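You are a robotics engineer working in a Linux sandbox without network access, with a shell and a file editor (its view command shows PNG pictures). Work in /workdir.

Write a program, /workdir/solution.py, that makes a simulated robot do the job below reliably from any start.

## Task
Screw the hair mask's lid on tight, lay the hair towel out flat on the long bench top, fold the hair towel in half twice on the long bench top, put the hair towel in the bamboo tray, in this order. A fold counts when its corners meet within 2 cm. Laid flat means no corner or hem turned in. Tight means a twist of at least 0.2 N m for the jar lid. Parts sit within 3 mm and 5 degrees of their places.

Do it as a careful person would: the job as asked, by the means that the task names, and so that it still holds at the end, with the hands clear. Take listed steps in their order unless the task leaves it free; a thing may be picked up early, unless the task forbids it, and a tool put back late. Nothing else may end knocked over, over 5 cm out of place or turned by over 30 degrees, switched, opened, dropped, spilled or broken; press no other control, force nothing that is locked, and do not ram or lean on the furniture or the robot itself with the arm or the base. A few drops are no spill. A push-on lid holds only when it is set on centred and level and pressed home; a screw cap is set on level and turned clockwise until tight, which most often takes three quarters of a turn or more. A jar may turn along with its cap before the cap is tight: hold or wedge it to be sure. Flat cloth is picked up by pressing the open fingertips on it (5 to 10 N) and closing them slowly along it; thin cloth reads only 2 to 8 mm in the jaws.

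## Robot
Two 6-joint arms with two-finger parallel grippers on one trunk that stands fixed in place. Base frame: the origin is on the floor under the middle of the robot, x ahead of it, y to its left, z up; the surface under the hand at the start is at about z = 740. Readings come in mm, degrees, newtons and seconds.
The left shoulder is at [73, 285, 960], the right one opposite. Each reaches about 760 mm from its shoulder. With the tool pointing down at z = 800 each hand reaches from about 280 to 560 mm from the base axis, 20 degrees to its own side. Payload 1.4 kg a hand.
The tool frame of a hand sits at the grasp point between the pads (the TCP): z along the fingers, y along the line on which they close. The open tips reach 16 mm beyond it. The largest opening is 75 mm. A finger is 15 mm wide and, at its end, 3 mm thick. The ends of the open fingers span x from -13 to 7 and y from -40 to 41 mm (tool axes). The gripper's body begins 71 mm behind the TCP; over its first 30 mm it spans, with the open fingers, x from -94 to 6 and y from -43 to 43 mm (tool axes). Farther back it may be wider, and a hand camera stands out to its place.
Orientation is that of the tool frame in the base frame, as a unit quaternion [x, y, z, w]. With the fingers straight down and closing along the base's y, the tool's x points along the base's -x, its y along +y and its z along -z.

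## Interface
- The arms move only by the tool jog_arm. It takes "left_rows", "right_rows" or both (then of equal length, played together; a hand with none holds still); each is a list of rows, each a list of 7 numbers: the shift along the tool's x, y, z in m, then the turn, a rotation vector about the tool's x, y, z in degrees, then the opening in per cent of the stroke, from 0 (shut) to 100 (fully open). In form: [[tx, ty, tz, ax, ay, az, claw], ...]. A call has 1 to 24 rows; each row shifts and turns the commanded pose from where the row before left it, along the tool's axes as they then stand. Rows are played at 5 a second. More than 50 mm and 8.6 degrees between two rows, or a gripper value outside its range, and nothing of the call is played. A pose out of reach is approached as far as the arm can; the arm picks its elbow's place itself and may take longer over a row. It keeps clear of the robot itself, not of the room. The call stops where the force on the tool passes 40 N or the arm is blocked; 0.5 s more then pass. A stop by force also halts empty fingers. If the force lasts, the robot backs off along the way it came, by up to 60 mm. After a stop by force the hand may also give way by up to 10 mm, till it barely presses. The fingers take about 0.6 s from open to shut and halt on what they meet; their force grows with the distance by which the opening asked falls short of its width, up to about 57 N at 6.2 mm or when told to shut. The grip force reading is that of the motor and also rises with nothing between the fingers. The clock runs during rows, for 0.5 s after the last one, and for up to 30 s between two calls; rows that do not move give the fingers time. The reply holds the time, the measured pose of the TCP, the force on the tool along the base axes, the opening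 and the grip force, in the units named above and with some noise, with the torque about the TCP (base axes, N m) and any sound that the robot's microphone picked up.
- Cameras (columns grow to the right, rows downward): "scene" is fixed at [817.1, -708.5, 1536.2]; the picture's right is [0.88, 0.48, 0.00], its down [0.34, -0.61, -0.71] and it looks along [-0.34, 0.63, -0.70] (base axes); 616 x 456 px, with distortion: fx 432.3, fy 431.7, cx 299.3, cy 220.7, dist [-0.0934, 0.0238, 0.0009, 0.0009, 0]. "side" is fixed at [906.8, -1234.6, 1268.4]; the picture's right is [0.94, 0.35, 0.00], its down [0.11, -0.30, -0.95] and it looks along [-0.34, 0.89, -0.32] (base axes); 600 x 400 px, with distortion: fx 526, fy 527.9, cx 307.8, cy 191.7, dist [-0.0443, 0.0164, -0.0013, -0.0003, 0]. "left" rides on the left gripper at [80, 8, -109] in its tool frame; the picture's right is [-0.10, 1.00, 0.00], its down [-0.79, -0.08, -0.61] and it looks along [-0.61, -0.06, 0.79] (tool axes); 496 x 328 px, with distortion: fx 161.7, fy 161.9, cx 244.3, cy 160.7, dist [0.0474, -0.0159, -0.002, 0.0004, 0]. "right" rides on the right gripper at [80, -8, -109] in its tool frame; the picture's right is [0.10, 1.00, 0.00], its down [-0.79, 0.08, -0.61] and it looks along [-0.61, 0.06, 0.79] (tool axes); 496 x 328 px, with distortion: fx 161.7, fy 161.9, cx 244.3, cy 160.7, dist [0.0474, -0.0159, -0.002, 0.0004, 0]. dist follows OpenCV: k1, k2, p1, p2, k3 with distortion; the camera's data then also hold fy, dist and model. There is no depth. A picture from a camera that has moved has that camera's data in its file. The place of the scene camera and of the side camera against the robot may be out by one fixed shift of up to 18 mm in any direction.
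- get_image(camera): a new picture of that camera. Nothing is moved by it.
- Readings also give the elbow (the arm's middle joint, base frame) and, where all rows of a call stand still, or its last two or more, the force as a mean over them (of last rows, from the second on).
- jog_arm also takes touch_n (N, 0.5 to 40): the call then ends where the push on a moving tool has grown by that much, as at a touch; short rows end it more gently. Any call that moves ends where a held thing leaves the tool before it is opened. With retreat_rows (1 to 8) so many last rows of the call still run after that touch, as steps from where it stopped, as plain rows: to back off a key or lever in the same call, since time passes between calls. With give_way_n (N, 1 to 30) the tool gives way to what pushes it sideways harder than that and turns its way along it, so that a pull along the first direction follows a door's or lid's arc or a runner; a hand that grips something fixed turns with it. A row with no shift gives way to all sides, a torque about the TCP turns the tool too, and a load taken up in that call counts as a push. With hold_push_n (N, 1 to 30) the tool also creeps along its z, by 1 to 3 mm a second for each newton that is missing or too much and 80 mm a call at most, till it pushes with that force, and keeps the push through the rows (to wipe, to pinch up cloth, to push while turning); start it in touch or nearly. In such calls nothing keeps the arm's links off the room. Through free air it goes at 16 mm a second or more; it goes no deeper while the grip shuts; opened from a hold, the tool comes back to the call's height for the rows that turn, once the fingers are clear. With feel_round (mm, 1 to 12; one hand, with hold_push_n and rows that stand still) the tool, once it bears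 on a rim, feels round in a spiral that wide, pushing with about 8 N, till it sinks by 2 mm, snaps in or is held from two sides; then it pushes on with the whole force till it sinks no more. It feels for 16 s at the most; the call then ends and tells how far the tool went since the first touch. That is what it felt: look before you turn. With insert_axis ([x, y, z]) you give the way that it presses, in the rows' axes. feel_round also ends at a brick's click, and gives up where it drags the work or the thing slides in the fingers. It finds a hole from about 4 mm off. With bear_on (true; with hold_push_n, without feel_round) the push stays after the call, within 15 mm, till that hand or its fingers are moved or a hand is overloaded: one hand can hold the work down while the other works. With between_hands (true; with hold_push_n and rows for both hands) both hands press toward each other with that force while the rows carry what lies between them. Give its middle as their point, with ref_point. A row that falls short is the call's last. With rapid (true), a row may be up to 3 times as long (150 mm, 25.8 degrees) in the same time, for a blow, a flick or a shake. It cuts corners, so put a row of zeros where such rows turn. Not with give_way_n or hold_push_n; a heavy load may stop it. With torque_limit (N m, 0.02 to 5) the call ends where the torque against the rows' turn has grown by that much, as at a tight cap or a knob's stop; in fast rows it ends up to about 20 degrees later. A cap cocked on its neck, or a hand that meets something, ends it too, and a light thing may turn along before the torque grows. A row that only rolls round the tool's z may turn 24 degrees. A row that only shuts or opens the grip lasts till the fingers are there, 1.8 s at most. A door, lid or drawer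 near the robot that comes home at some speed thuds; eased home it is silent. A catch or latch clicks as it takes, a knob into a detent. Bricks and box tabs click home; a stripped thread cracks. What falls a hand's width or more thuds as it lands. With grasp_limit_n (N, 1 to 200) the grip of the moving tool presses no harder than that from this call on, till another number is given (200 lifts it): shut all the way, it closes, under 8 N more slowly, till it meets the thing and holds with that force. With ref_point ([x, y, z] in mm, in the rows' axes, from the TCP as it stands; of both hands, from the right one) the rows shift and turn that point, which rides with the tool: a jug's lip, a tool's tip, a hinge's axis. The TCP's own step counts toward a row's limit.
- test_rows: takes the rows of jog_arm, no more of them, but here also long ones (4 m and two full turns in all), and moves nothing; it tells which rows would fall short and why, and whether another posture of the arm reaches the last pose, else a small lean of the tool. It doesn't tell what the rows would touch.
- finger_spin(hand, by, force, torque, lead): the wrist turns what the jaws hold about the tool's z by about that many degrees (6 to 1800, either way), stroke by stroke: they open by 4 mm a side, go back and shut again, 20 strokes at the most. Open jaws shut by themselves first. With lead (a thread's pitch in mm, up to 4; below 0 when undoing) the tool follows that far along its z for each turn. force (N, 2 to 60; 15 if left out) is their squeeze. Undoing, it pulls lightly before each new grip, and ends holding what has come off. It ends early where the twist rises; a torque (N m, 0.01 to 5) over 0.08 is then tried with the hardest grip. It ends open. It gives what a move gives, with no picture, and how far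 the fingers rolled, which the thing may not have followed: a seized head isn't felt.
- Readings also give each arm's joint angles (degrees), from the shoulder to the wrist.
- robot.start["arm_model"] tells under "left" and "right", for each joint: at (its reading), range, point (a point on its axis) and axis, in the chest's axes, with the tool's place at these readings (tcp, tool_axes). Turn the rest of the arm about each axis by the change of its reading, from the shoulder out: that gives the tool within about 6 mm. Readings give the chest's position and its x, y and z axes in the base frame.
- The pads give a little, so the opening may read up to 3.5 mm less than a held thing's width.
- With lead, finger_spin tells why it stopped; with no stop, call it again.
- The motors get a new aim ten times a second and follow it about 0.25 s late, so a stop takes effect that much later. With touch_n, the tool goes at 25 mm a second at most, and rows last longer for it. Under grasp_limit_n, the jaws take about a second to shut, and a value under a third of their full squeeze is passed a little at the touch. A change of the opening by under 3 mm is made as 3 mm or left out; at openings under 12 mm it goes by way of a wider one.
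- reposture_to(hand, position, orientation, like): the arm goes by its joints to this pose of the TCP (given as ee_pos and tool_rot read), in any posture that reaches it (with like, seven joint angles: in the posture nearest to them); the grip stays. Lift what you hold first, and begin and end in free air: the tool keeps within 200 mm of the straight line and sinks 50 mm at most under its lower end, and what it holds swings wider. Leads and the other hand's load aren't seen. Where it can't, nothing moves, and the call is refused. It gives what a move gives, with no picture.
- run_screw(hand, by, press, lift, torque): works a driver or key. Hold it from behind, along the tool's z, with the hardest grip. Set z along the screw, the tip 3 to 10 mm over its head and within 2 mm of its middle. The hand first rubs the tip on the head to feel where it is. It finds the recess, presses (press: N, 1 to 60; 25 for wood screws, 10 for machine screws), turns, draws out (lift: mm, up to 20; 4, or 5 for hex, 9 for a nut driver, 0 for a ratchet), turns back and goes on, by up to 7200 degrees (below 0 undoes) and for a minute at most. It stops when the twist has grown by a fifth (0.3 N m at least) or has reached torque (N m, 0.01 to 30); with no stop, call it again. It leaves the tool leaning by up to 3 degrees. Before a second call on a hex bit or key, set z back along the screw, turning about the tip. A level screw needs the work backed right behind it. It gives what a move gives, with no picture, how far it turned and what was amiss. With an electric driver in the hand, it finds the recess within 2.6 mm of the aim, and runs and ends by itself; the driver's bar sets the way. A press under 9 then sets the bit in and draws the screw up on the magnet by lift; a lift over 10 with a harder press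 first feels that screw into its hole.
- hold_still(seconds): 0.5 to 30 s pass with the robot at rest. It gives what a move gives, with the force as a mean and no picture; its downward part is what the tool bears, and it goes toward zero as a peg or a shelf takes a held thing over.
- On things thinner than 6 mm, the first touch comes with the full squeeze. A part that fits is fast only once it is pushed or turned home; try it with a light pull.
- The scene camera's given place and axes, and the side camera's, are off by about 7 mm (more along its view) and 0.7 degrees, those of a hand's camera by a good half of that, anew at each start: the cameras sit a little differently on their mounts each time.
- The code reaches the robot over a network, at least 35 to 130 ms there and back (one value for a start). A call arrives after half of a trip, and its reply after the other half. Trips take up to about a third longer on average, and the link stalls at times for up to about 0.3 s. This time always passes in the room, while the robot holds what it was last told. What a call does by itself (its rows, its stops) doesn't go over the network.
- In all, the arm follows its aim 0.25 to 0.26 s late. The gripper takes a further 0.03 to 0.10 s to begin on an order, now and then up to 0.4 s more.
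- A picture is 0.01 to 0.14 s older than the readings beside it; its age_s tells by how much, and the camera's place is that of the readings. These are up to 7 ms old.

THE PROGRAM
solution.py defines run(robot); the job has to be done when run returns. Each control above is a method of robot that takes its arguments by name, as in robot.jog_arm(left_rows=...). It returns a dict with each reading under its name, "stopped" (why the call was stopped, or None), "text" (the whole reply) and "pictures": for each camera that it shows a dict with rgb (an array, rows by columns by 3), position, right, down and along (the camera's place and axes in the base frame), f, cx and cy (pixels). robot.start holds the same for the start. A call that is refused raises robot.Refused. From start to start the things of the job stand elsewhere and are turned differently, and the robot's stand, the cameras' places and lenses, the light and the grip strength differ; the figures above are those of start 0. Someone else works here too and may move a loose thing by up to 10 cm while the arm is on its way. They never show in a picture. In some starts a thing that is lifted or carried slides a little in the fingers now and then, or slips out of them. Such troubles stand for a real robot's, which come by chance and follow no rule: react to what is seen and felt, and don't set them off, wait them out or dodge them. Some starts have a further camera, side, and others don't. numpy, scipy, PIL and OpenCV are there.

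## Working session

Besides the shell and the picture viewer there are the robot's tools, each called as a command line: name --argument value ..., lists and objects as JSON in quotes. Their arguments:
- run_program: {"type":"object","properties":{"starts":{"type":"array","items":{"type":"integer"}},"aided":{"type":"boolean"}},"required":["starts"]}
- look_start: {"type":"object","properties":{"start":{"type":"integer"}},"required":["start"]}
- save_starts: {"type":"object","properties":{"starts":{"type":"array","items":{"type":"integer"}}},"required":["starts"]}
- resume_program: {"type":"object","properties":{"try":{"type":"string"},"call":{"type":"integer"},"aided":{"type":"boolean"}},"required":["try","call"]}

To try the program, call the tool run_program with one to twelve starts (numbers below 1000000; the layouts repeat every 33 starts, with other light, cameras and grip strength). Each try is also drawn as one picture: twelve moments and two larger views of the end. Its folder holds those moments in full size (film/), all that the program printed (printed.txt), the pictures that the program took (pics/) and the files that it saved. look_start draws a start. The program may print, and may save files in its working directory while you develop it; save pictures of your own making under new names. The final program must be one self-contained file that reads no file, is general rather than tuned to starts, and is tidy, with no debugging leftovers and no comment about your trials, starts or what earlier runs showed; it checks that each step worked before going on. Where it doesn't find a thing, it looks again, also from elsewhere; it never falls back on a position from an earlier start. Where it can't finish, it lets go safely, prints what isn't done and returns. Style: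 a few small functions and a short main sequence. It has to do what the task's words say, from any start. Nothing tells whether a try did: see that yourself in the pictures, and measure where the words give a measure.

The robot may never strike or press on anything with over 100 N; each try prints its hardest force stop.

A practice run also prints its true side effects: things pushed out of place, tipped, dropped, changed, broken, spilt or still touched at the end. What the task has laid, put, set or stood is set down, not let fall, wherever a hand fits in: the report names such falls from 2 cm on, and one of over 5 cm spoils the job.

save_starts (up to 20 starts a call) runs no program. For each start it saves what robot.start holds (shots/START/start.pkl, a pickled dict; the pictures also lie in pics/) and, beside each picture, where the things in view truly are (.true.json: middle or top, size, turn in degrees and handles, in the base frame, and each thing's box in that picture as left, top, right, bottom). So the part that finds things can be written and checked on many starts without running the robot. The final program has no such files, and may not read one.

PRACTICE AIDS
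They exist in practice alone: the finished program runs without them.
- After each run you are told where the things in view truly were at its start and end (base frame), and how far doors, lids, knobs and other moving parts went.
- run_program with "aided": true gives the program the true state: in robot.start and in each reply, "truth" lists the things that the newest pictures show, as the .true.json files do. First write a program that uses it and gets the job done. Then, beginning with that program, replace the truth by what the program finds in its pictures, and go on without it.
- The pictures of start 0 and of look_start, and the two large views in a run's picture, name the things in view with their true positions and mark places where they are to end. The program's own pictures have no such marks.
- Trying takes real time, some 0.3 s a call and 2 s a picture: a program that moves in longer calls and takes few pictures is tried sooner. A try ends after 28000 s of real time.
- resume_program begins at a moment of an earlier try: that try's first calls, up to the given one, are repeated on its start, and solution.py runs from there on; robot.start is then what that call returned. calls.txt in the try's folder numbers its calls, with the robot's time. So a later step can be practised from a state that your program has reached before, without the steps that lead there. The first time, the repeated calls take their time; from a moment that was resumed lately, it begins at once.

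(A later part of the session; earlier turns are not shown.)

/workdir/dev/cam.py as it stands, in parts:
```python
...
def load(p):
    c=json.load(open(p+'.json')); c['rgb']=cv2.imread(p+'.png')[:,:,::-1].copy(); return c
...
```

View /tmp/a.png

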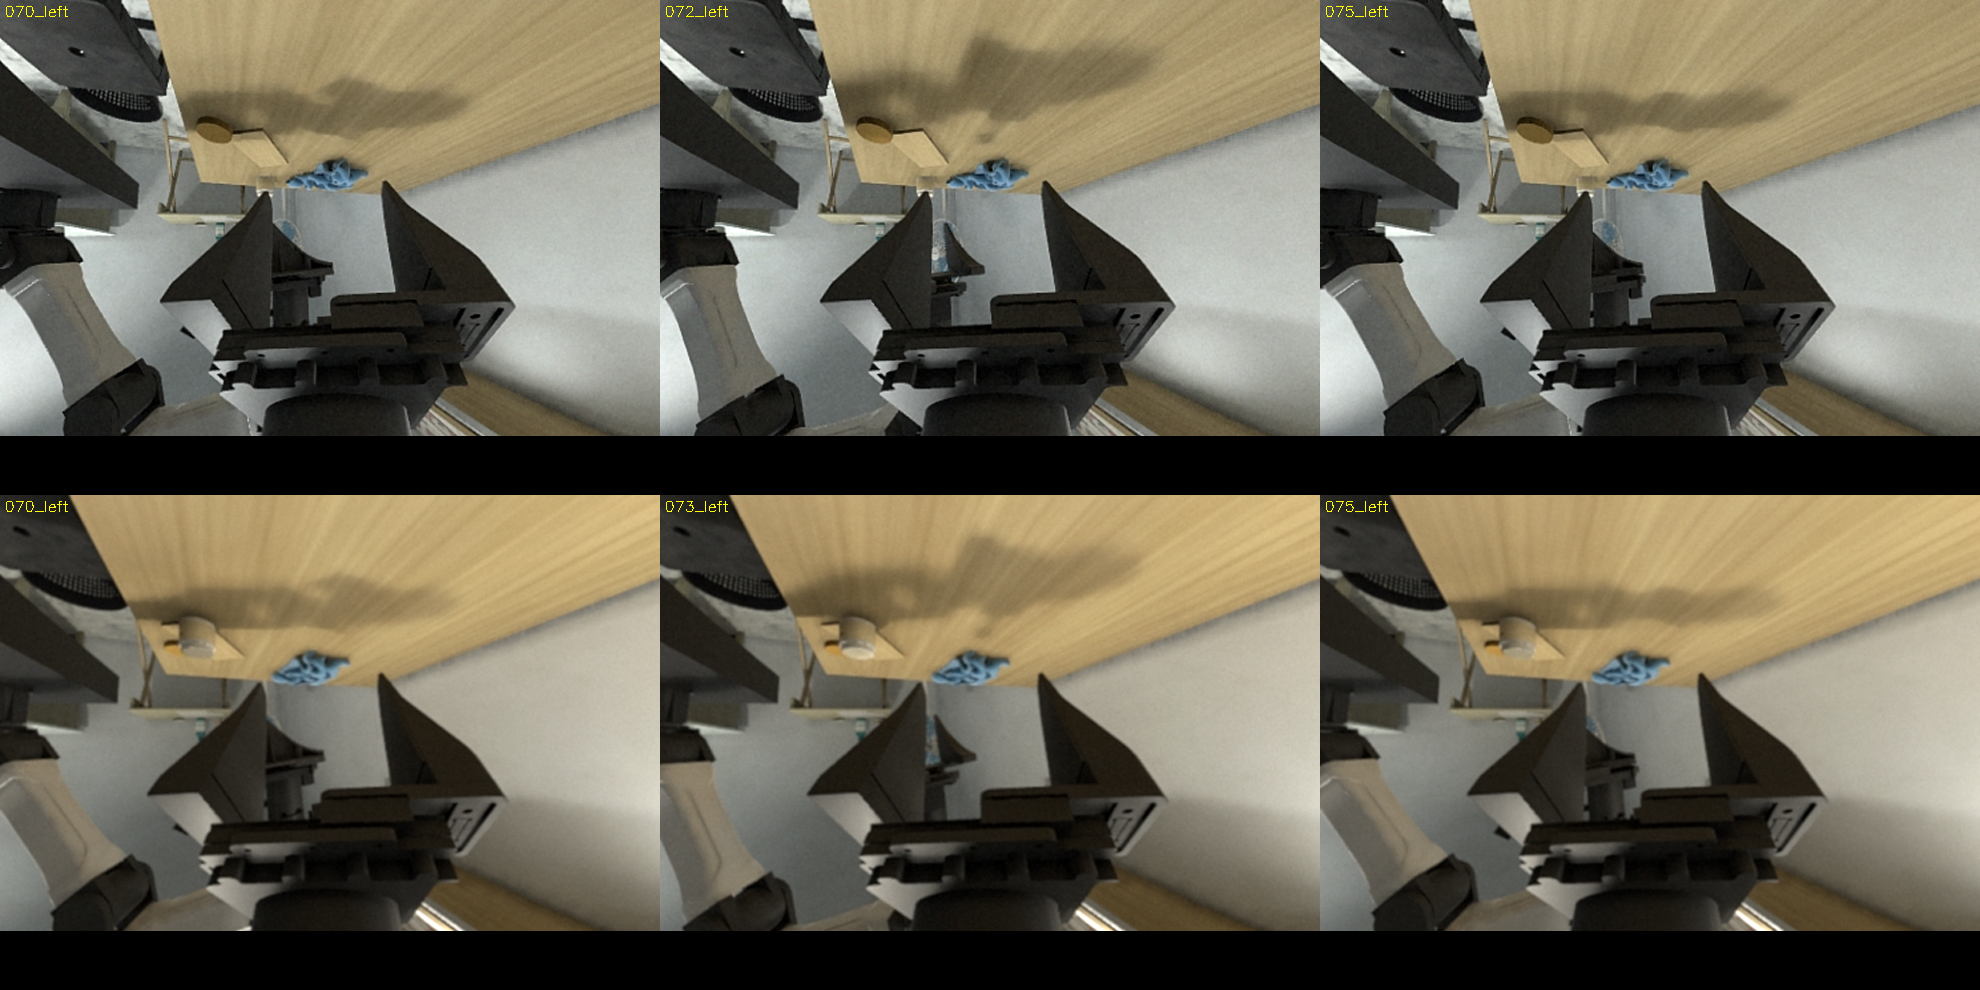

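```bash
mkdir -p /workdir/dev/src; cd /workdir; cat > dev/src/a_core.py <<'E'
"""Screw the hair mask's lid on, lay the towel flat, fold it twice and put it in the tray.

Lengths are in mm and angles in degrees, in the robot's base frame.
"""
import itertools

import cv2
import numpy as np
from scipy.ndimage import map_coordinates
from scipy.optimize import least_squares
from scipy.spatial.transform import Rotation

BENCH_Z = 740.0
UP = np.array([0.0, 0.0, 1.0])


class Trouble(Exception):
    """A step cannot be carried out."""


# ------------------------------------------------------------------ geometry

def turn(axis, degrees):
    """Rotation matrix about the x (0), y (1) or z (2) axis."""
    c, s = np.cos(np.radians(degrees)), np.sin(np.radians(degrees))
    i, j = (axis + 1) % 3, (axis + 2) % 3
    m = np.eye(3)
    m[i, i], m[i, j], m[j, i], m[j, j] = c, -s, s, c
    return m


def rotation(vector):
    return Rotation.from_rotvec(vector, degrees=True).as_matrix()


def rotation_vector(matrix):
    return Rotation.from_matrix(matrix).as_rotvec(degrees=True)


def norm(v):
    return np.linalg.norm(v, axis=-1)


def unit(v):
    return v / np.maximum(norm(v), 1e-9)[..., None]


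def bearing(v):
    return np.degrees(np.arctan2(v[1], v[0]))


def heading(degrees):
    return turn(2, degrees)[:, 0]


def wrap(degrees, period=360):
    return (degrees + period / 2) % period - period / 2


def at(point, height):
    """The point at this height over the bench."""
    return np.array([point[0], point[1], BENCH_Z + height])


def flat(v):
    return np.array([v[0], v[1], 0.0])


# ---------------------------------------------------------------- kinematics

DOWN = np.diag([-1.0, 1.0, -1.0])
SHOULDER, UPPER_ARM, FOREARM, WRIST, ELBOW_BEND = 20.0, 264.0, 252.3, 73.9, 13.76
TOOL = np.array([44.0, 0.0, 166.4])
TIP = np.array([-3.0, 0.0, 16.0])
LOW = np.array([-140, -85, 24, -86, -84, -115])
HIGH = np.array([140, 112, 168, 86, 84, 115])
STIFFNESS = np.array([80, 80, 80, 10, 10, 10])
FRICTION = np.array([0.2, 0.55, 0.35, 0.25, 0.1, 0.33])


def wrist_turn(pitch, side, roll):
    return turn(1, -pitch) @ turn(0, side) @ turn(2, roll) @ DOWN


def chain(base, q):
    """Places and axes of the six joints, then the fingertips' place and the tool's axes."""
    plane = turn(2, q[0])
    shoulder = base + plane[:, 0] * SHOULDER
    elbow = shoulder + plane @ turn(1, q[1])[:, 2] * UPPER_ARM
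    wrist = elbow + plane @ turn(1, q[1] + q[2] - ELBOW_BEND)[:, 2] * FOREARM
    link = plane @ turn(1, q[1] + q[2] + q[3] - 180)
    centre = wrist - link[:, 2] * WRIST
    tool = link @ wrist_turn(0, q[4], q[5])
    places = np.array([base, shoulder, elbow, wrist, centre, centre])
    axes = np.array([UP, plane[:, 1], plane[:, 1], plane[:, 1], link[:, 0], -tool[:, 2]])
    return places, axes, centre + tool @ (TOOL + TIP), tool


def inverse(base, tip, tool):
    """Joint angles that put the fingertips there; beyond the reach the elbow is straight."""
    centre = tip - tool @ (TOOL + TIP) - base
    swing = bearing(centre)
    local = turn(2, -swing) @ tool
    side = np.degrees(np.arcsin(np.clip(local[1, 2], -1, 1)))
    pitch = np.degrees(np.arctan2(local[0, 2], -local[2, 2]))
    roll = bearing(wrist_turn(pitch, side, 0) .T @ local @ [1, 0, 0] * [1, -1, 0])
    out = norm(centre[:2]) - SHOULDER - WRIST * np.sin(np.radians(pitch))
    up = centre[2] + WRIST * np.cos(np.radians(pitch))
    cosine = (out ** 2 + up ** 2 - UPPER_ARM ** 2 - FOREARM ** 2) / (2 * UPPER_ARM * FOREARM)
    bend = np.arccos(np.clip(cosine, -1, 1))
    lean = np.degrees(np.arctan2(out, up)
                      - np.arctan2(FOREARM * np.sin(bend), UPPER_ARM + FOREARM * np.cos(bend)))
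    elbow = np.degrees(bend) + ELBOW_BEND
    return np.array([swing, lean, elbow, 180 - pitch - lean - elbow, side, roll])


def leeway(q):
    """Degrees to the nearest joint limit."""
    return min((q - LOW).min(), (HIGH - q).min())


class Arm:
    """One arm. Its poses are those of the point between the fingertips, as they truly are."""

    def __init__(self, name):
        self.name = name
        self.sign = 1 if name == 'left' else -1
        self.base = np.array([60.0, 300.0 * self.sign, 960.0])
        self.offset = np.zeros(6)
        self.mount = np.zeros(6)
        self.grip = 75.0

    def read(self, reply):
        tool = Rotation.from_quat(reply[self.name + '_tool_rot']).as_matrix()
        self.read_pose = np.array(reply[self.name + '_ee_pos']), tool
        self.q = inverse(self.base, self.read_pose[0] + tool @ TIP, tool) + self.offset
        self.tip, self.tool = chain(self.base, self.q)[2:]
        self.gap = reply[self.name + '_finger_gap']
        self.force = np.array(reply[self.name + '_contact_force'])
        self.torque = np.array(reply[self.name + '_wrist_torque'])

    def rest(self):
        """Take the measured pose as the commanded one."""
        self.sent, self.aim, self.trim = self.read_pose, self.q, np.zeros(6)

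    def goal(self):
        return chain(self.base, self.aim)[2:]

    def posed(self, tip, pitch, side=0.0, roll=0.0):
        """The tool's axes for wrist angles given against the arm's own plane."""
        wrist = wrist_turn(pitch, side, roll)
        way = (tip - self.base)[:2]
        skew = np.clip((wrist @ (TOOL + TIP))[1] / norm(way), -1, 1)
        return turn(2, bearing(way) - np.degrees(np.arcsin(skew))) @ wrist

    def line(self, start, end, shares):
        """Joint angles along the straight line between two postures."""
        tips = [chain(self.base, q)[2] for q in (start, end)]
        wrists = [np.array([180 - q[1:4].sum(), q[4], q[5]]) for q in (start, end)]
        path = []
        for share in shares:
            tip = tips[0] + share * (tips[1] - tips[0])
            wrist = wrists[0] + share * (wrists[1] - wrists[0])
            for extra in range(0, 60, 2):
                q = inverse(self.base, tip, self.posed(tip, *(wrist + [extra, 0, 0])))
                if leeway(q) > min(0, leeway(start), leeway(end)) - 0.5:
                    break
            else:
                q = start + share * (end - start)
            path.append(q)
        return path

    def pushing(self, q, force):
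        """How far the soft joints must be told beyond q to push with this force."""
        places, axes, tip, _ = chain(self.base, q)
        torques = np.cross(axes, (tip - places) / 1000) @ force
        return np.degrees(torques / STIFFNESS)

    def row(self, q, grip):
        """The row that takes the commanded pose to these joint angles."""
        tip, tool = chain(self.base, np.clip(q - self.offset, LOW - 2, HIGH + 2))[2:]
        place, (last_place, last_tool) = tip - tool @ TIP, self.sent
        shift, spin = last_tool.T @ (place - last_place), rotation_vector(last_tool.T @ tool)
        shift, spin = shift / max(1, norm(shift) / 49.5), spin / max(1, norm(spin) / 8.5)
        self.sent = last_place + last_tool @ shift, last_tool @ rotation(spin)
        return [*map(float, shift / 1000), *map(float, spin), float(np.clip(grip / 0.75, 0, 100))]


# -------------------------------------------------------------------- motion

class Body:
    """Both arms, moved together."""

    def __init__(self, robot):
        self.robot = robot
        self.left, self.right = self.arms = Arm('left'), Arm('right')
        self.update(robot.start)
        for arm in self.arms:
            arm.rest()
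            arm.grip = arm.gap if arm.gap > 15 else 0.0

    def other(self, arm):
        return self.left if arm is self.right else self.right

    def update(self, reply):
        self.reply = reply
        for arm in self.arms:
            arm.read(reply)

    def play(self, paths, **options):
        """Run lists of (joint angles, opening), one for each arm. True if nothing stopped it."""
        for first in range(0, len(next(iter(paths.values()))), 24):
            rows = {arm.name + '_rows': [arm.row(*step) for step in path[first:first + 24]]
                    for arm, path in paths.items()}
            self.update(self.robot.jog_arm(**rows, **options))
            if self.reply['stopped']:
                for arm in paths:
                    arm.rest()
                return False
        return True

    def move(self, routes, speed=200.0, smooth=False, **options):
        """Take each arm along its route: a pose (tip, tool or None), or a list of poses."""
        legs = {}
        for arm, route in routes.items():
            stops = [arm.aim]
            for tip, tool in route if isinstance(route, list) else [route]:
                tool = chain(arm.base, stops[-1])[3] if tool is None else tool
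                stops.append(inverse(arm.base, tip, tool))
                if leeway(stops[-1]) < -3:
                    raise Trouble('the %s hand cannot reach %s' % (arm.name, tip.round()))
            legs[arm] = list(zip(stops, stops[1:]))
        lengths = np.max([[self.rows_needed(arm, *leg, speed) for leg in legs[arm]]
                          for arm in legs], axis=0) + 1e-6
        count = int(np.ceil(lengths.sum() * (1.5 if smooth else 1)))
        times = np.arange(1, count + 1) / count
        if smooth:
            times = times ** 2 * (3 - 2 * times)
        progress = np.interp(times * lengths.sum(), np.r_[0, lengths.cumsum()],
                             np.arange(len(lengths) + 1))
        paths = {}
        for arm in legs:
            paths[arm] = []
            for along in progress:
                leg = min(int(along), len(lengths) - 1)
                q = arm.line(*legs[arm][leg], [along - leg])[0]
                moving = abs(q - arm.aim) > 0.03
                arm.trim = np.where(moving, FRICTION * np.sign(q - arm.aim), arm.trim)
                arm.aim = q
                paths[arm].append((q + arm.trim, arm.grip))
        return self.play(paths, **options)

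    @staticmethod
    def rows_needed(arm, start, end, speed):
        poses = [chain(arm.base, q)[2:] for q in arm.line(start, end, np.linspace(0, 1, 5))]
        spin = max(norm(rotation_vector(a[1].T @ b[1])) for a, b in zip(poses, poses[1:]))
        return max(norm(poses[-1][0] - poses[0][0]) / (speed / 5), 4 * spin / 7.5)

    def settle(self, arms, within=1.5):
        """Creep on against the joints' friction till the readings agree with the aim."""
        for _ in range(4):
            late = [arm for arm in arms if norm(arm.goal()[0] - arm.tip) > within]
            if not late:
                return
            for arm in late:
                miss = arm.aim - arm.q
                held = arm.trim + miss
                loose = FRICTION * np.sign(miss) * 0.8
                fresh = np.where(held * miss > loose * miss, held, loose)
                arm.trim = np.clip(np.where(abs(miss) > 0.08, fresh, arm.trim), -1.5, 1.5)
            self.play({arm: [(arm.aim + arm.trim, arm.grip)] for arm in late})

    def set_grip(self, openings, rows=1, push=0.0, **options):
        """Open or shut the fingers over so many rows, pushing down with this force."""
        paths = {}
        for arm, opening in openings.items():
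            q = arm.aim + arm.trim + arm.pushing(arm.aim, -push * UP)
            paths[arm] = [(q, g) for g in np.linspace(arm.grip, opening, rows + 1)[1:]]
            arm.grip = opening
        return self.play(paths, **options)

    def wait(self, seconds):
        self.update(self.robot.hold_still(seconds=seconds))
E
sed -i 's/wrist_turn(pitch, side, 0) .T/wrist_turn(pitch, side, 0).T/' dev/src/a_core.py
cat > dev/dv.py <<'E'
"""development harness: loads src pieces, logs to a file, keeps truth"""
import glob,os,sys,time,pickle
for _f in sorted(glob.glob('/workdir/dev/src/*.py')):
    exec(compile(open(_f).read(),_f,'exec'))
np.set_printoptions(precision=1,suppress=True,linewidth=220)
def startno(): return int(os.getcwd().split('start')[-1].split('_')[0])
_log=[None]
def log(*a):
    if _log[0] is None: _log[0]=open('log.txt','a')
    print(*a,file=_log[0],flush=True)
class Spy:
    def __init__(s,robot):
        s.r=robot; s.start=robot.start; s.Refused=robot.Refused; s.truth={}; s.n=0; s.t=0; s.note(robot.start); s.t0=time.time()
    def note(s,r):
        for t in r.get('truth') or []: s.truth[t['name']]=t
        s.t=r.get('time_s',s.t)
        if r.get('stopped'): log('   STOP',s.n,r['stopped'][:110])
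        for k in r:
            if 'sound' in k or 'short' in k or 'heard' in k: log('   NOTE',s.n,k,r[k])
        return r
    def __getattr__(s,k):
        def f(**a):
            s.n+=1; return s.note(getattr(s.r,k)(**a))
        return f
    def T(s,n): return np.array(s.truth[n]['centre'])
    def C(s): return np.array(s.truth['hair towel']['own_corners'])
    def tw(s,tag=''):
        t=s.truth['hair towel']; log('%s [%d t%.0f r%.0f]'%(tag,s.n,s.t,time.time()-s.t0),'towel',' '.join('(%d,%d,%d)'%(c[0],c[1],c[2]-740) for c in t['own_corners']),t['lies_open'],'top',t['top_z']-740)
E
python3 - <<'E'
import sys; sys.path.insert(0,'/workdir/dev')
from dv import *
a=Arm('left')
for i in range(4):
    q=np.random.uniform(LOW*.5+HIGH*.1,HIGH*.5); q[2]=abs(q[2])+30
    print(q,inverse(a.base,*chain(a.base,q)[2:]))
E
cat > solution.py <<'E'
import sys; sys.path.insert(0,'/workdir/dev')
from dv import *
def run(robot):
    S=Spy(robot); b=Body(S); a=b.right; rng=np.random.default_rng(1); out=[]
    L=S.T('jar lid'); 
    b.move({b.left:(np.array([300,330,980.]),DOWN),a:(at(L,120),a.posed(L,0))})
    b.move({a:(at(L,30),None)}); b.settle([a]); b.move({a:(at(L,L[2]-749),None)},speed=60); b.set_grip({a:0},3); log(a.gap)
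    b.move({a:(at(L,130),None)})
    if a.gap<40: return
    for i in range(36):
        while 1:
            az=rng.uniform(-50,45); p=at(a.base+heading(az)*rng.uniform(250,600),rng.uniform(85,330))
            R=a.posed(p,rng.uniform(-10,45) if i%2 else rng.uniform(-8,8),rng.uniform(-15,15),rng.uniform(-90,90))
            if leeway(inverse(a.base,p,R))>2 and p[0]>300: break
        b.move({a:(p,R)},speed=240); e0=a.tip-p; q0=a.q; l0=S.T('jar lid'); n=S.n; b.settle([a]); log(i,e0,a.tip-p,S.n-n)
        pic=S.get_image(camera='right')['pictures']['right']
        out.append(dict(q0=q0,l0=l0,q=a.q,lid=S.truth['jar lid'],pic=pic))
    pickle.dump(dict(out=out,truth=S.truth,start=robot.start),open('cal.pkl','wb'))
E
```

```text
[ 37.   -5.7 113.   17.4  38.4  49. ] [ 37.   -5.7 113.   17.4  38.4  49. ]
[-21.5  -5.7  71.5  33.1  -0.5  -2. ] [-21.5  -5.7  71.5  33.1  -0.5  -2. ]
[ 10.6  10.7  65.8 -30.   40.4 -43.1] [ 10.6  10.7  65.8 -30.   40.4 -43.1]
[-25.3  24.9  84.8   5.8 -16.9   8.8] [-25.3  24.9  84.8   5.8 -16.9   8.8]
```

run_program --starts '[3,11,24,29]' --aided true

```text
start 3: the program ran to its end; ended at 168 s after 134 calls; force stops 0; side effects: mask lid is still touched; picture: runs/009_start3/film.png
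truly, at the start (base frame, mm): hair mask jar middle [333.0, -232.0, 768.0], turned -173.0 degrees; jar lid middle [247.0, -340.0, 747.0], turned -29.0 degrees; hair towel middle [598.0, -459.0, 761.0], its own corners [[525.0, -367.0, 743.0], [652.0, -364.0, 743.0], [662.0, -381.0, 766.0], [574.0, -570.0, 750.0]], 29% lying open; long bench top top [635.0, 35.0, 740.0], turned -90.0 degrees; towel basket top [429.0, 182.0, 745.0], turned -92.0 degrees; jar board middle [376.0, -378.0, 744.0], turned -66.0 degrees; bamboo tray middle [429.0, 182.0, 755.0], turned -92.0 degrees
truly, at the end (base frame, mm): hair mask jar middle [333.0, -232.0, 768.0], turned -173.0 degrees; jar lid middle [476.0, -167.0, 935.0], turned -56.0 degrees; hair towel middle [598.0, -459.0, 761.0], its own corners [[525.0, -367.0, 743.0], [652.0, -364.0, 743.0], [662.0, -381.0, 766.0], [574.0, -570.0, 750.0]], 29% lying open; long bench top top [635.0, 35.0, 740.0], turned -90.0 degrees; towel basket top [429.0, 182.0, 745.0], turned -92.0 degrees; jar board middle [376.0, -378.0, 744.0], turned -66.0 degrees; bamboo tray middle [429.0, 182.0, 755.0], turned -92.0 degrees

start 11: the program ran to its end; ended at 172 s after 140 calls; force stops 0; side effects: mask lid is still touched; picture: runs/009_start11/film.png
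truly, at the start (base frame, mm): hair mask jar middle [474.0, -156.0, 768.0], turned -115.0 degrees; jar lid middle [480.0, -275.0, 747.0], turned 86.0 degrees; hair towel middle [653.0, -370.0, 760.0], its own corners [[598.0, -269.0, 743.0], [722.0, -289.0, 743.0], [768.0, -333.0, 756.0], [550.0, -402.0, 745.0]], 28% lying open; long bench top top [635.0, 135.0, 740.0], turned -90.0 degrees; towel basket top [463.0, 317.0, 745.0], turned -100.0 degrees; jar board middle [354.0, -330.0, 744.0], turned -111.0 degrees; bamboo tray middle [463.0, 317.0, 755.0], turned -100.0 degrees
truly, at the end (base frame, mm): hair mask jar middle [474.0, -156.0, 768.0], turned -115.0 degrees; jar lid middle [480.0, -167.0, 929.0], turned 48.0 degrees; hair towel middle [653.0, -370.0, 760.0], its own corners [[598.0, -269.0, 743.0], [722.0, -289.0, 743.0], [768.0, -333.0, 756.0], [550.0, -402.0, 745.0]], 28% lying open; long bench top top [635.0, 135.0, 740.0], turned -90.0 degrees; towel basket top [463.0, 317.0, 745.0], turned -100.0 degrees; jar board middle [354.0, -330.0, 744.0], turned -111.0 degrees; bamboo tray middle [463.0, 317.0, 755.0], turned -100.0 degrees

start 24: the program ran to its end; ended at 188 s after 156 calls; force stops 0; side effects: mask lid is still touched; picture: runs/009_start24/film.png
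truly, at the start (base frame, mm): hair mask jar middle [236.0, -236.0, 768.0], turned -26.0 degrees; jar lid middle [268.0, -406.0, 747.0], turned -178.0 degrees; hair towel middle [639.0, -396.0, 759.0], its own corners [[585.0, -290.0, 743.0], [708.0, -310.0, 743.0], [716.0, -327.0, 770.0], [608.0, -523.0, 743.0]], 30% lying open; long bench top top [635.0, 85.0, 740.0], turned -90.0 degrees; towel basket top [465.0, 260.0, 745.0], turned -90.0 degrees; jar board middle [351.0, -355.0, 744.0], turned -85.0 degrees; bamboo tray middle [465.0, 260.0, 755.0], turned -90.0 degrees
truly, at the end (base frame, mm): hair mask jar middle [236.0, -236.0, 768.0], turned -26.0 degrees; jar lid middle [480.0, -168.0, 929.0], turned 163.0 degrees; hair towel middle [639.0, -396.0, 759.0], its own corners [[585.0, -290.0, 743.0], [708.0, -310.0, 743.0], [716.0, -327.0, 770.0], [608.0, -523.0, 743.0]], 30% lying open; long bench top top [635.0, 85.0, 740.0], turned -90.0 degrees; towel basket top [465.0, 260.0, 745.0], turned -90.0 degrees; jar board middle [351.0, -355.0, 744.0], turned -85.0 degrees; bamboo tray middle [465.0, 260.0, 755.0], turned -90.0 degrees

start 29: the program ran to its end; ended at 161 s after 125 calls; force stops 0; side effects: none; picture: runs/009_start29/film.png
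truly, at the start (base frame, mm): hair mask jar middle [334.0, -236.0, 768.0], turned -172.0 degrees; jar lid middle [485.0, -292.0, 747.0], turned -99.0 degrees; hair towel middle [600.0, -441.0, 759.0], its own corners [[548.0, -331.0, 743.0], [672.0, -363.0, 743.0], [657.0, -380.0, 760.0], [554.0, -532.0, 743.0]], 29% lying open; long bench top top [635.0, 35.0, 740.0], turned -90.0 degrees; towel basket top [460.0, 243.0, 745.0], turned -79.0 degrees; jar board middle [322.0, -406.0, 744.0], turned -92.0 degrees; bamboo tray middle [460.0, 243.0, 755.0], turned -79.0 degrees
truly, at the end (base frame, mm): hair mask jar middle [334.0, -236.0, 768.0], turned -172.0 degrees; jar lid middle [679.0, -202.0, 747.0], turned -66.0 degrees; hair towel middle [600.0, -441.0, 759.0], its own corners [[548.0, -331.0, 743.0], [672.0, -363.0, 743.0], [657.0, -380.0, 760.0], [554.0, -532.0, 743.0]], 29% lying open; long bench top top [635.0, 35.0, 740.0], turned -90.0 degrees; towel basket top [460.0, 243.0, 745.0], turned -79.0 degrees; bamboo tray middle [460.0, 243.0, 755.0], turned -79.0 degrees; jar board middle [322.0, -406.0, 744.0], turned -92.0 degrees
```

```bash
cd /workdir; head -8 runs/009_start11/log.txt; grep -h -A1 -B1 -E "STOP|NOTE" runs/009*/log.txt | head; cat > dev/lidfit.py <<'E'
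import sys; sys.path.insert(0,'/workdir/dev')
from dv import *
np.set_printoptions(precision=2)
base=Arm('right').base
def tau(q):
    P,A,tip,R=chain(base,q)
    ms=[(1.0,(P[1]+P[2])/2,1),(1.2,(P[2]+P[3])/2,2),(.4,P[4],3),(.9,P[4]+R@[3,0,60],5)]
    return np.array([sum(np.cross(c-P[j],[0,0,-9.81e-3*m])@A[j] for m,c,k in ms if k>=j) for j in range(6)])
for f in sorted(glob.glob('runs/009*/cal.pkl')):
    D=pickle.load(open(f,'rb'))['out']; D=[d for d in D if d['lid']['centre'][2]>780]
    if len(D)<20: print(f,len(D)); continue
    Q=np.array([d['q'] for d in D]); P=np.array([d['lid']['centre'] for d in D]); T=np.array([tau(q) for q in Q]); TI=np.array([d['lid']['tilt'] for d in D])
    S=np.sign(np.vstack([np.zeros(6),np.diff(Q,axis=0)]))
    for name,use in [('none',[0,0,0,0]),('off',[1,0,0,0]),('off+flex',[1,1,0,0]),('off+flex+sgn',[1,1,1,0]),('off+flex+dir',[1,1,0,1])]:
        def res(x):
            o=[];t=[]
            for q,ta,s,p in zip(Q,T,S,P):
                _,_,tip,R=chain(base,q+use[0]*x[3:9]+use[1]*x[9:15]*ta+use[2]*x[15:21]*np.tanh(ta/.08)+use[3]*x[15:21]*s); o.append(tip+R@x[:3]-p)
                t.append(np.degrees(np.arccos(-(R@rotation([*x[21:23],0]))[2,2])))
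            return np.r_[np.ravel(o),(np.array(t)-TI)*1.0,x[3:]/3]
        r=least_squares(res,np.zeros(23)+.01); e=r.fun[:3*len(D)].reshape(-1,3)
        print(f[9:16],name.ljust(13),'rms',e.std(0),'%.2f'%r.fun[3*len(D):4*len(D)].std(),'g',r.x[:3].round(1),'off',r.x[3:9],'flex',r.x[10:14],'play',r.x[15:21] if use[2]+use[3] else '')
E
python3 dev/lidfit.py
```

```text
56.7
0 [ 0.1 -0.1 -1.4] [ 0.1 -0.1 -1.4] 0
1 [-1.   1.1 -1.9] [ 0.4 -0.2 -0.4] 1
2 [-0.9  2.3 -0.6] [-0.3  0.3 -0.6] 1
3 [-1.4  1.7 -2.2] [-0.3  0.1 -0.4] 1
4 [-0.5  0.2 -1.7] [ 0.1 -0.1  0.6] 1
5 [-1.  -1.3 -3.8] [ 0.3 -1.   0.3] 2
6 [0.1 1.1 2.2] [ 0.5 -0.7 -0.2] 2
18 [ 0.  -2.  -0.1] [ 0.7  1.1 -0.6] 1
   STOP 69 stopped in row 20 (right hand): the held thing left the tool; the commanded pose is now the measured one
   NOTE 69 heard thud
19 [-2.7 -0.9 -6.9] [-2.7 -0.9 -6.9] 0
   STOP 71 stopped in row 1 (right hand): the held thing left the tool; the commanded pose is now the measured one
20 [229.7  59.6 -21.1] [229.7  59.6 -21.1] 0
start11 none          rms [1.31 2.11 1.47] 0.49 g [ 1.1 -0.7 -5.1] off [0. 0. 0. 0. 0. 0.] flex [0. 0. 0. 0.] play 
start11 off           rms [1.09 1.71 1.01] 0.33 g [-0.1 -0.5 -7.3] off [ 0.07  0.53 -0.23  0.44  0.   -0.  ] flex [0. 0. 0. 0.] play 
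start11 off+flex      rms [0.87 1.81 0.75] 0.32 g [ 0.1 -0.5 -5.6] off [ 0.08  0.58 -1.13  0.67 -0.03 -0.  ] flex [-0.02  0.13  0.48  0.7 ] play 
start11 off+flex+sgn  rms [0.78 1.8  0.75] 0.32 g [ 0.1 -0.5 -5.9] off [ 0.09  0.34 -0.6   0.62 -0.04 -0.  ] flex [-0.03  0.14  0.1   0.33] play [ 0.    0.34 -0.6   0.22  0.01  2.04]
start11 off+flex+dir  rms [0.77 1.32 0.72] 0.32 g [-0.4 -0.6 -5.4] off [ 0.15  0.52 -1.03  0.92 -0.05 -0.  ] flex [-0.01  0.09  0.12  1.78] play [-0.21  0.03  0.08 -0.11 -0.04  0.29]
start24 none          rms [2.59 4.42 3.18] 1.65 g [ 3.   1.4 -4.5] off [0. 0. 0. 0. 0. 0.] flex [0. 0. 0. 0.] play 
start24 off           rms [2.   3.78 2.39] 0.64 g [ 2.   1.5 -7.3] off [-0.88  1.28 -1.16  1.37  2.   -0.  ] flex [ 0.  0.  0. -0.] play 
start24 off+flex      rms [1.68 4.07 1.  ] 0.59 g [ 2.1  1.7 -5.4] off [-0.85  2.53 -3.92  2.12  1.87 -0.  ] flex [-0.13  0.38  0.71 -0.24] play 
start24 off+flex+sgn  rms [1.65 4.06 0.99] 0.59 g [ 2.2  1.7 -5.6] off [-0.84  1.3  -2.01  2.09  1.86 -0.  ] flex [-0.13  0.4   0.37 -1.45] play [-0.    1.3  -2.01  0.18  0.11  2.89]
start24 off+flex+dir  rms [1.55 3.34 0.89] 0.56 g [ 1.1  1.7 -5.8] off [-0.7   2.42 -3.71  2.11  1.73  0.  ] flex [-0.11  0.36  0.6  -0.88] play [-0.44 -0.02  0.05  0.04 -0.31 -0.11]
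runs/009_start29/cal.pkl 19
start3/ none          rms [1.28 1.7  1.39] 1.41 g [-0.6  0.5 -6.3] off [0. 0. 0. 0. 0. 0.] flex [0. 0. 0. 0.] play 
start3/ off           rms [1.04 0.91 0.64] 0.41 g [-0.6  0.2 -7.6] off [-1.04  0.05  0.37 -0.42  2.38 -0.  ] flex [ 0.  0. -0. -0.] play 
start3/ off+flex      rms [0.91 0.96 0.64] 0.39 g [-0.5  0.2 -6. ] off [-1.04 -0.34  0.   -0.39  2.35 -0.  ] flex [0.02 0.07 0.32 1.11] play 
start3/ off+flex+sgn  rms [0.88 0.94 0.64] 0.40 g [-0.5  0.2 -6.1] off [-1.03 -0.17 -0.01 -0.41  2.35 -0.  ] flex [ 0.02  0.08  0.15 -1.21] play [-0.   -0.17 -0.01  0.11  0.27  0.94]
start3/ off+flex+dir  rms [0.82 0.84 0.62] 0.40 g [-0.8  0.3 -6.3] off [-1.01 -0.44  0.04 -0.52  2.32  0.  ] flex [0.03 0.08 0.49 1.4 ] play [-0.08 -0.06 -0.05  0.08 -0.    0.36]
```

```bash
cd /workdir; cat > dev/tips.py <<'E'
import sys; sys.path.insert(0,'/workdir/dev')
from dv import *
# mean hand picture, fingertips and mount
for h in ['left','right']:
    M=[];A=[];
    for i in range(40):
        d=pickle.load(open(f'shots/{i}/start.pkl','rb')); c=d['pictures'][h]
        R=Rotation.from_quat(d[h+'_tool_rot']).as_matrix()
        M.append(np.r_[R.T@(c['position']-d[h+'_ee_pos']),(np.array([c['right'],c['down'],c['along']])@R).ravel(),c['f'],c['fy'],c['cx'],c['cy'],c['dist']])
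        A.append(c['rgb'].astype(np.float32))
    np.set_printoptions(precision=4); print(np.mean(M,0),np.std(M,0)[12:])
    g=np.array(A).mean(3); m=(g<0.45*np.median(g,axis=(1,2))[:,None,None]+10).mean(0)
    cv2.imwrite(f'/tmp/m_{h}.png',cv2.resize((m*255).astype(np.uint8),None,fx=1.5,fy=1.5))
cv2.imwrite('/tmp/a.png',np.hstack([cv2.imread(f'/tmp/m_{h}.png') for h in ['left','right']]))
E
python3 dev/tips.py
python3 - <<'E'
import cv2,numpy as np,pickle
D=pickle.load(open('/workdir/runs/006_start0/cal.pkl','rb'))['log']
a=cv2.imread('/tmp/a.png')
im=[l for l in D if l['h']=='right'][5]['pic']['rgb'][:,:,::-1]
c=[cv2.resize(im[y:y+40,x:x+62],None,fx=6,fy=6,interpolation=cv2.INTER_NEAREST) for x,y in[(30,210),(130,0),(380,60),(330,290-10)]]
cv2.imwrite('/tmp/a.png',np.vstack([a,np.hstack(c)]))
E
```

```text
[  80.2319    7.8446 -109.1393   -0.0972    0.9953    0.0001   -0.787    -0.0768   -0.6122   -0.6093   -0.0596    0.7907  161.7     161.9     244.3     160.7       0.0474   -0.0159   -0.002     0.0004    0.    ] [0. 0. 0. 0. 0. 0. 0. 0. 0.]
[  80.1367   -7.8971 -109.064     0.0978    0.9952    0.0003   -0.7871    0.0775   -0.6119   -0.609     0.0596    0.791   161.7     161.9     244.3     160.7       0.0474   -0.0159   -0.002     0.0004    0.    ] [0. 0. 0. 0. 0. 0. 0. 0. 0.]
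```

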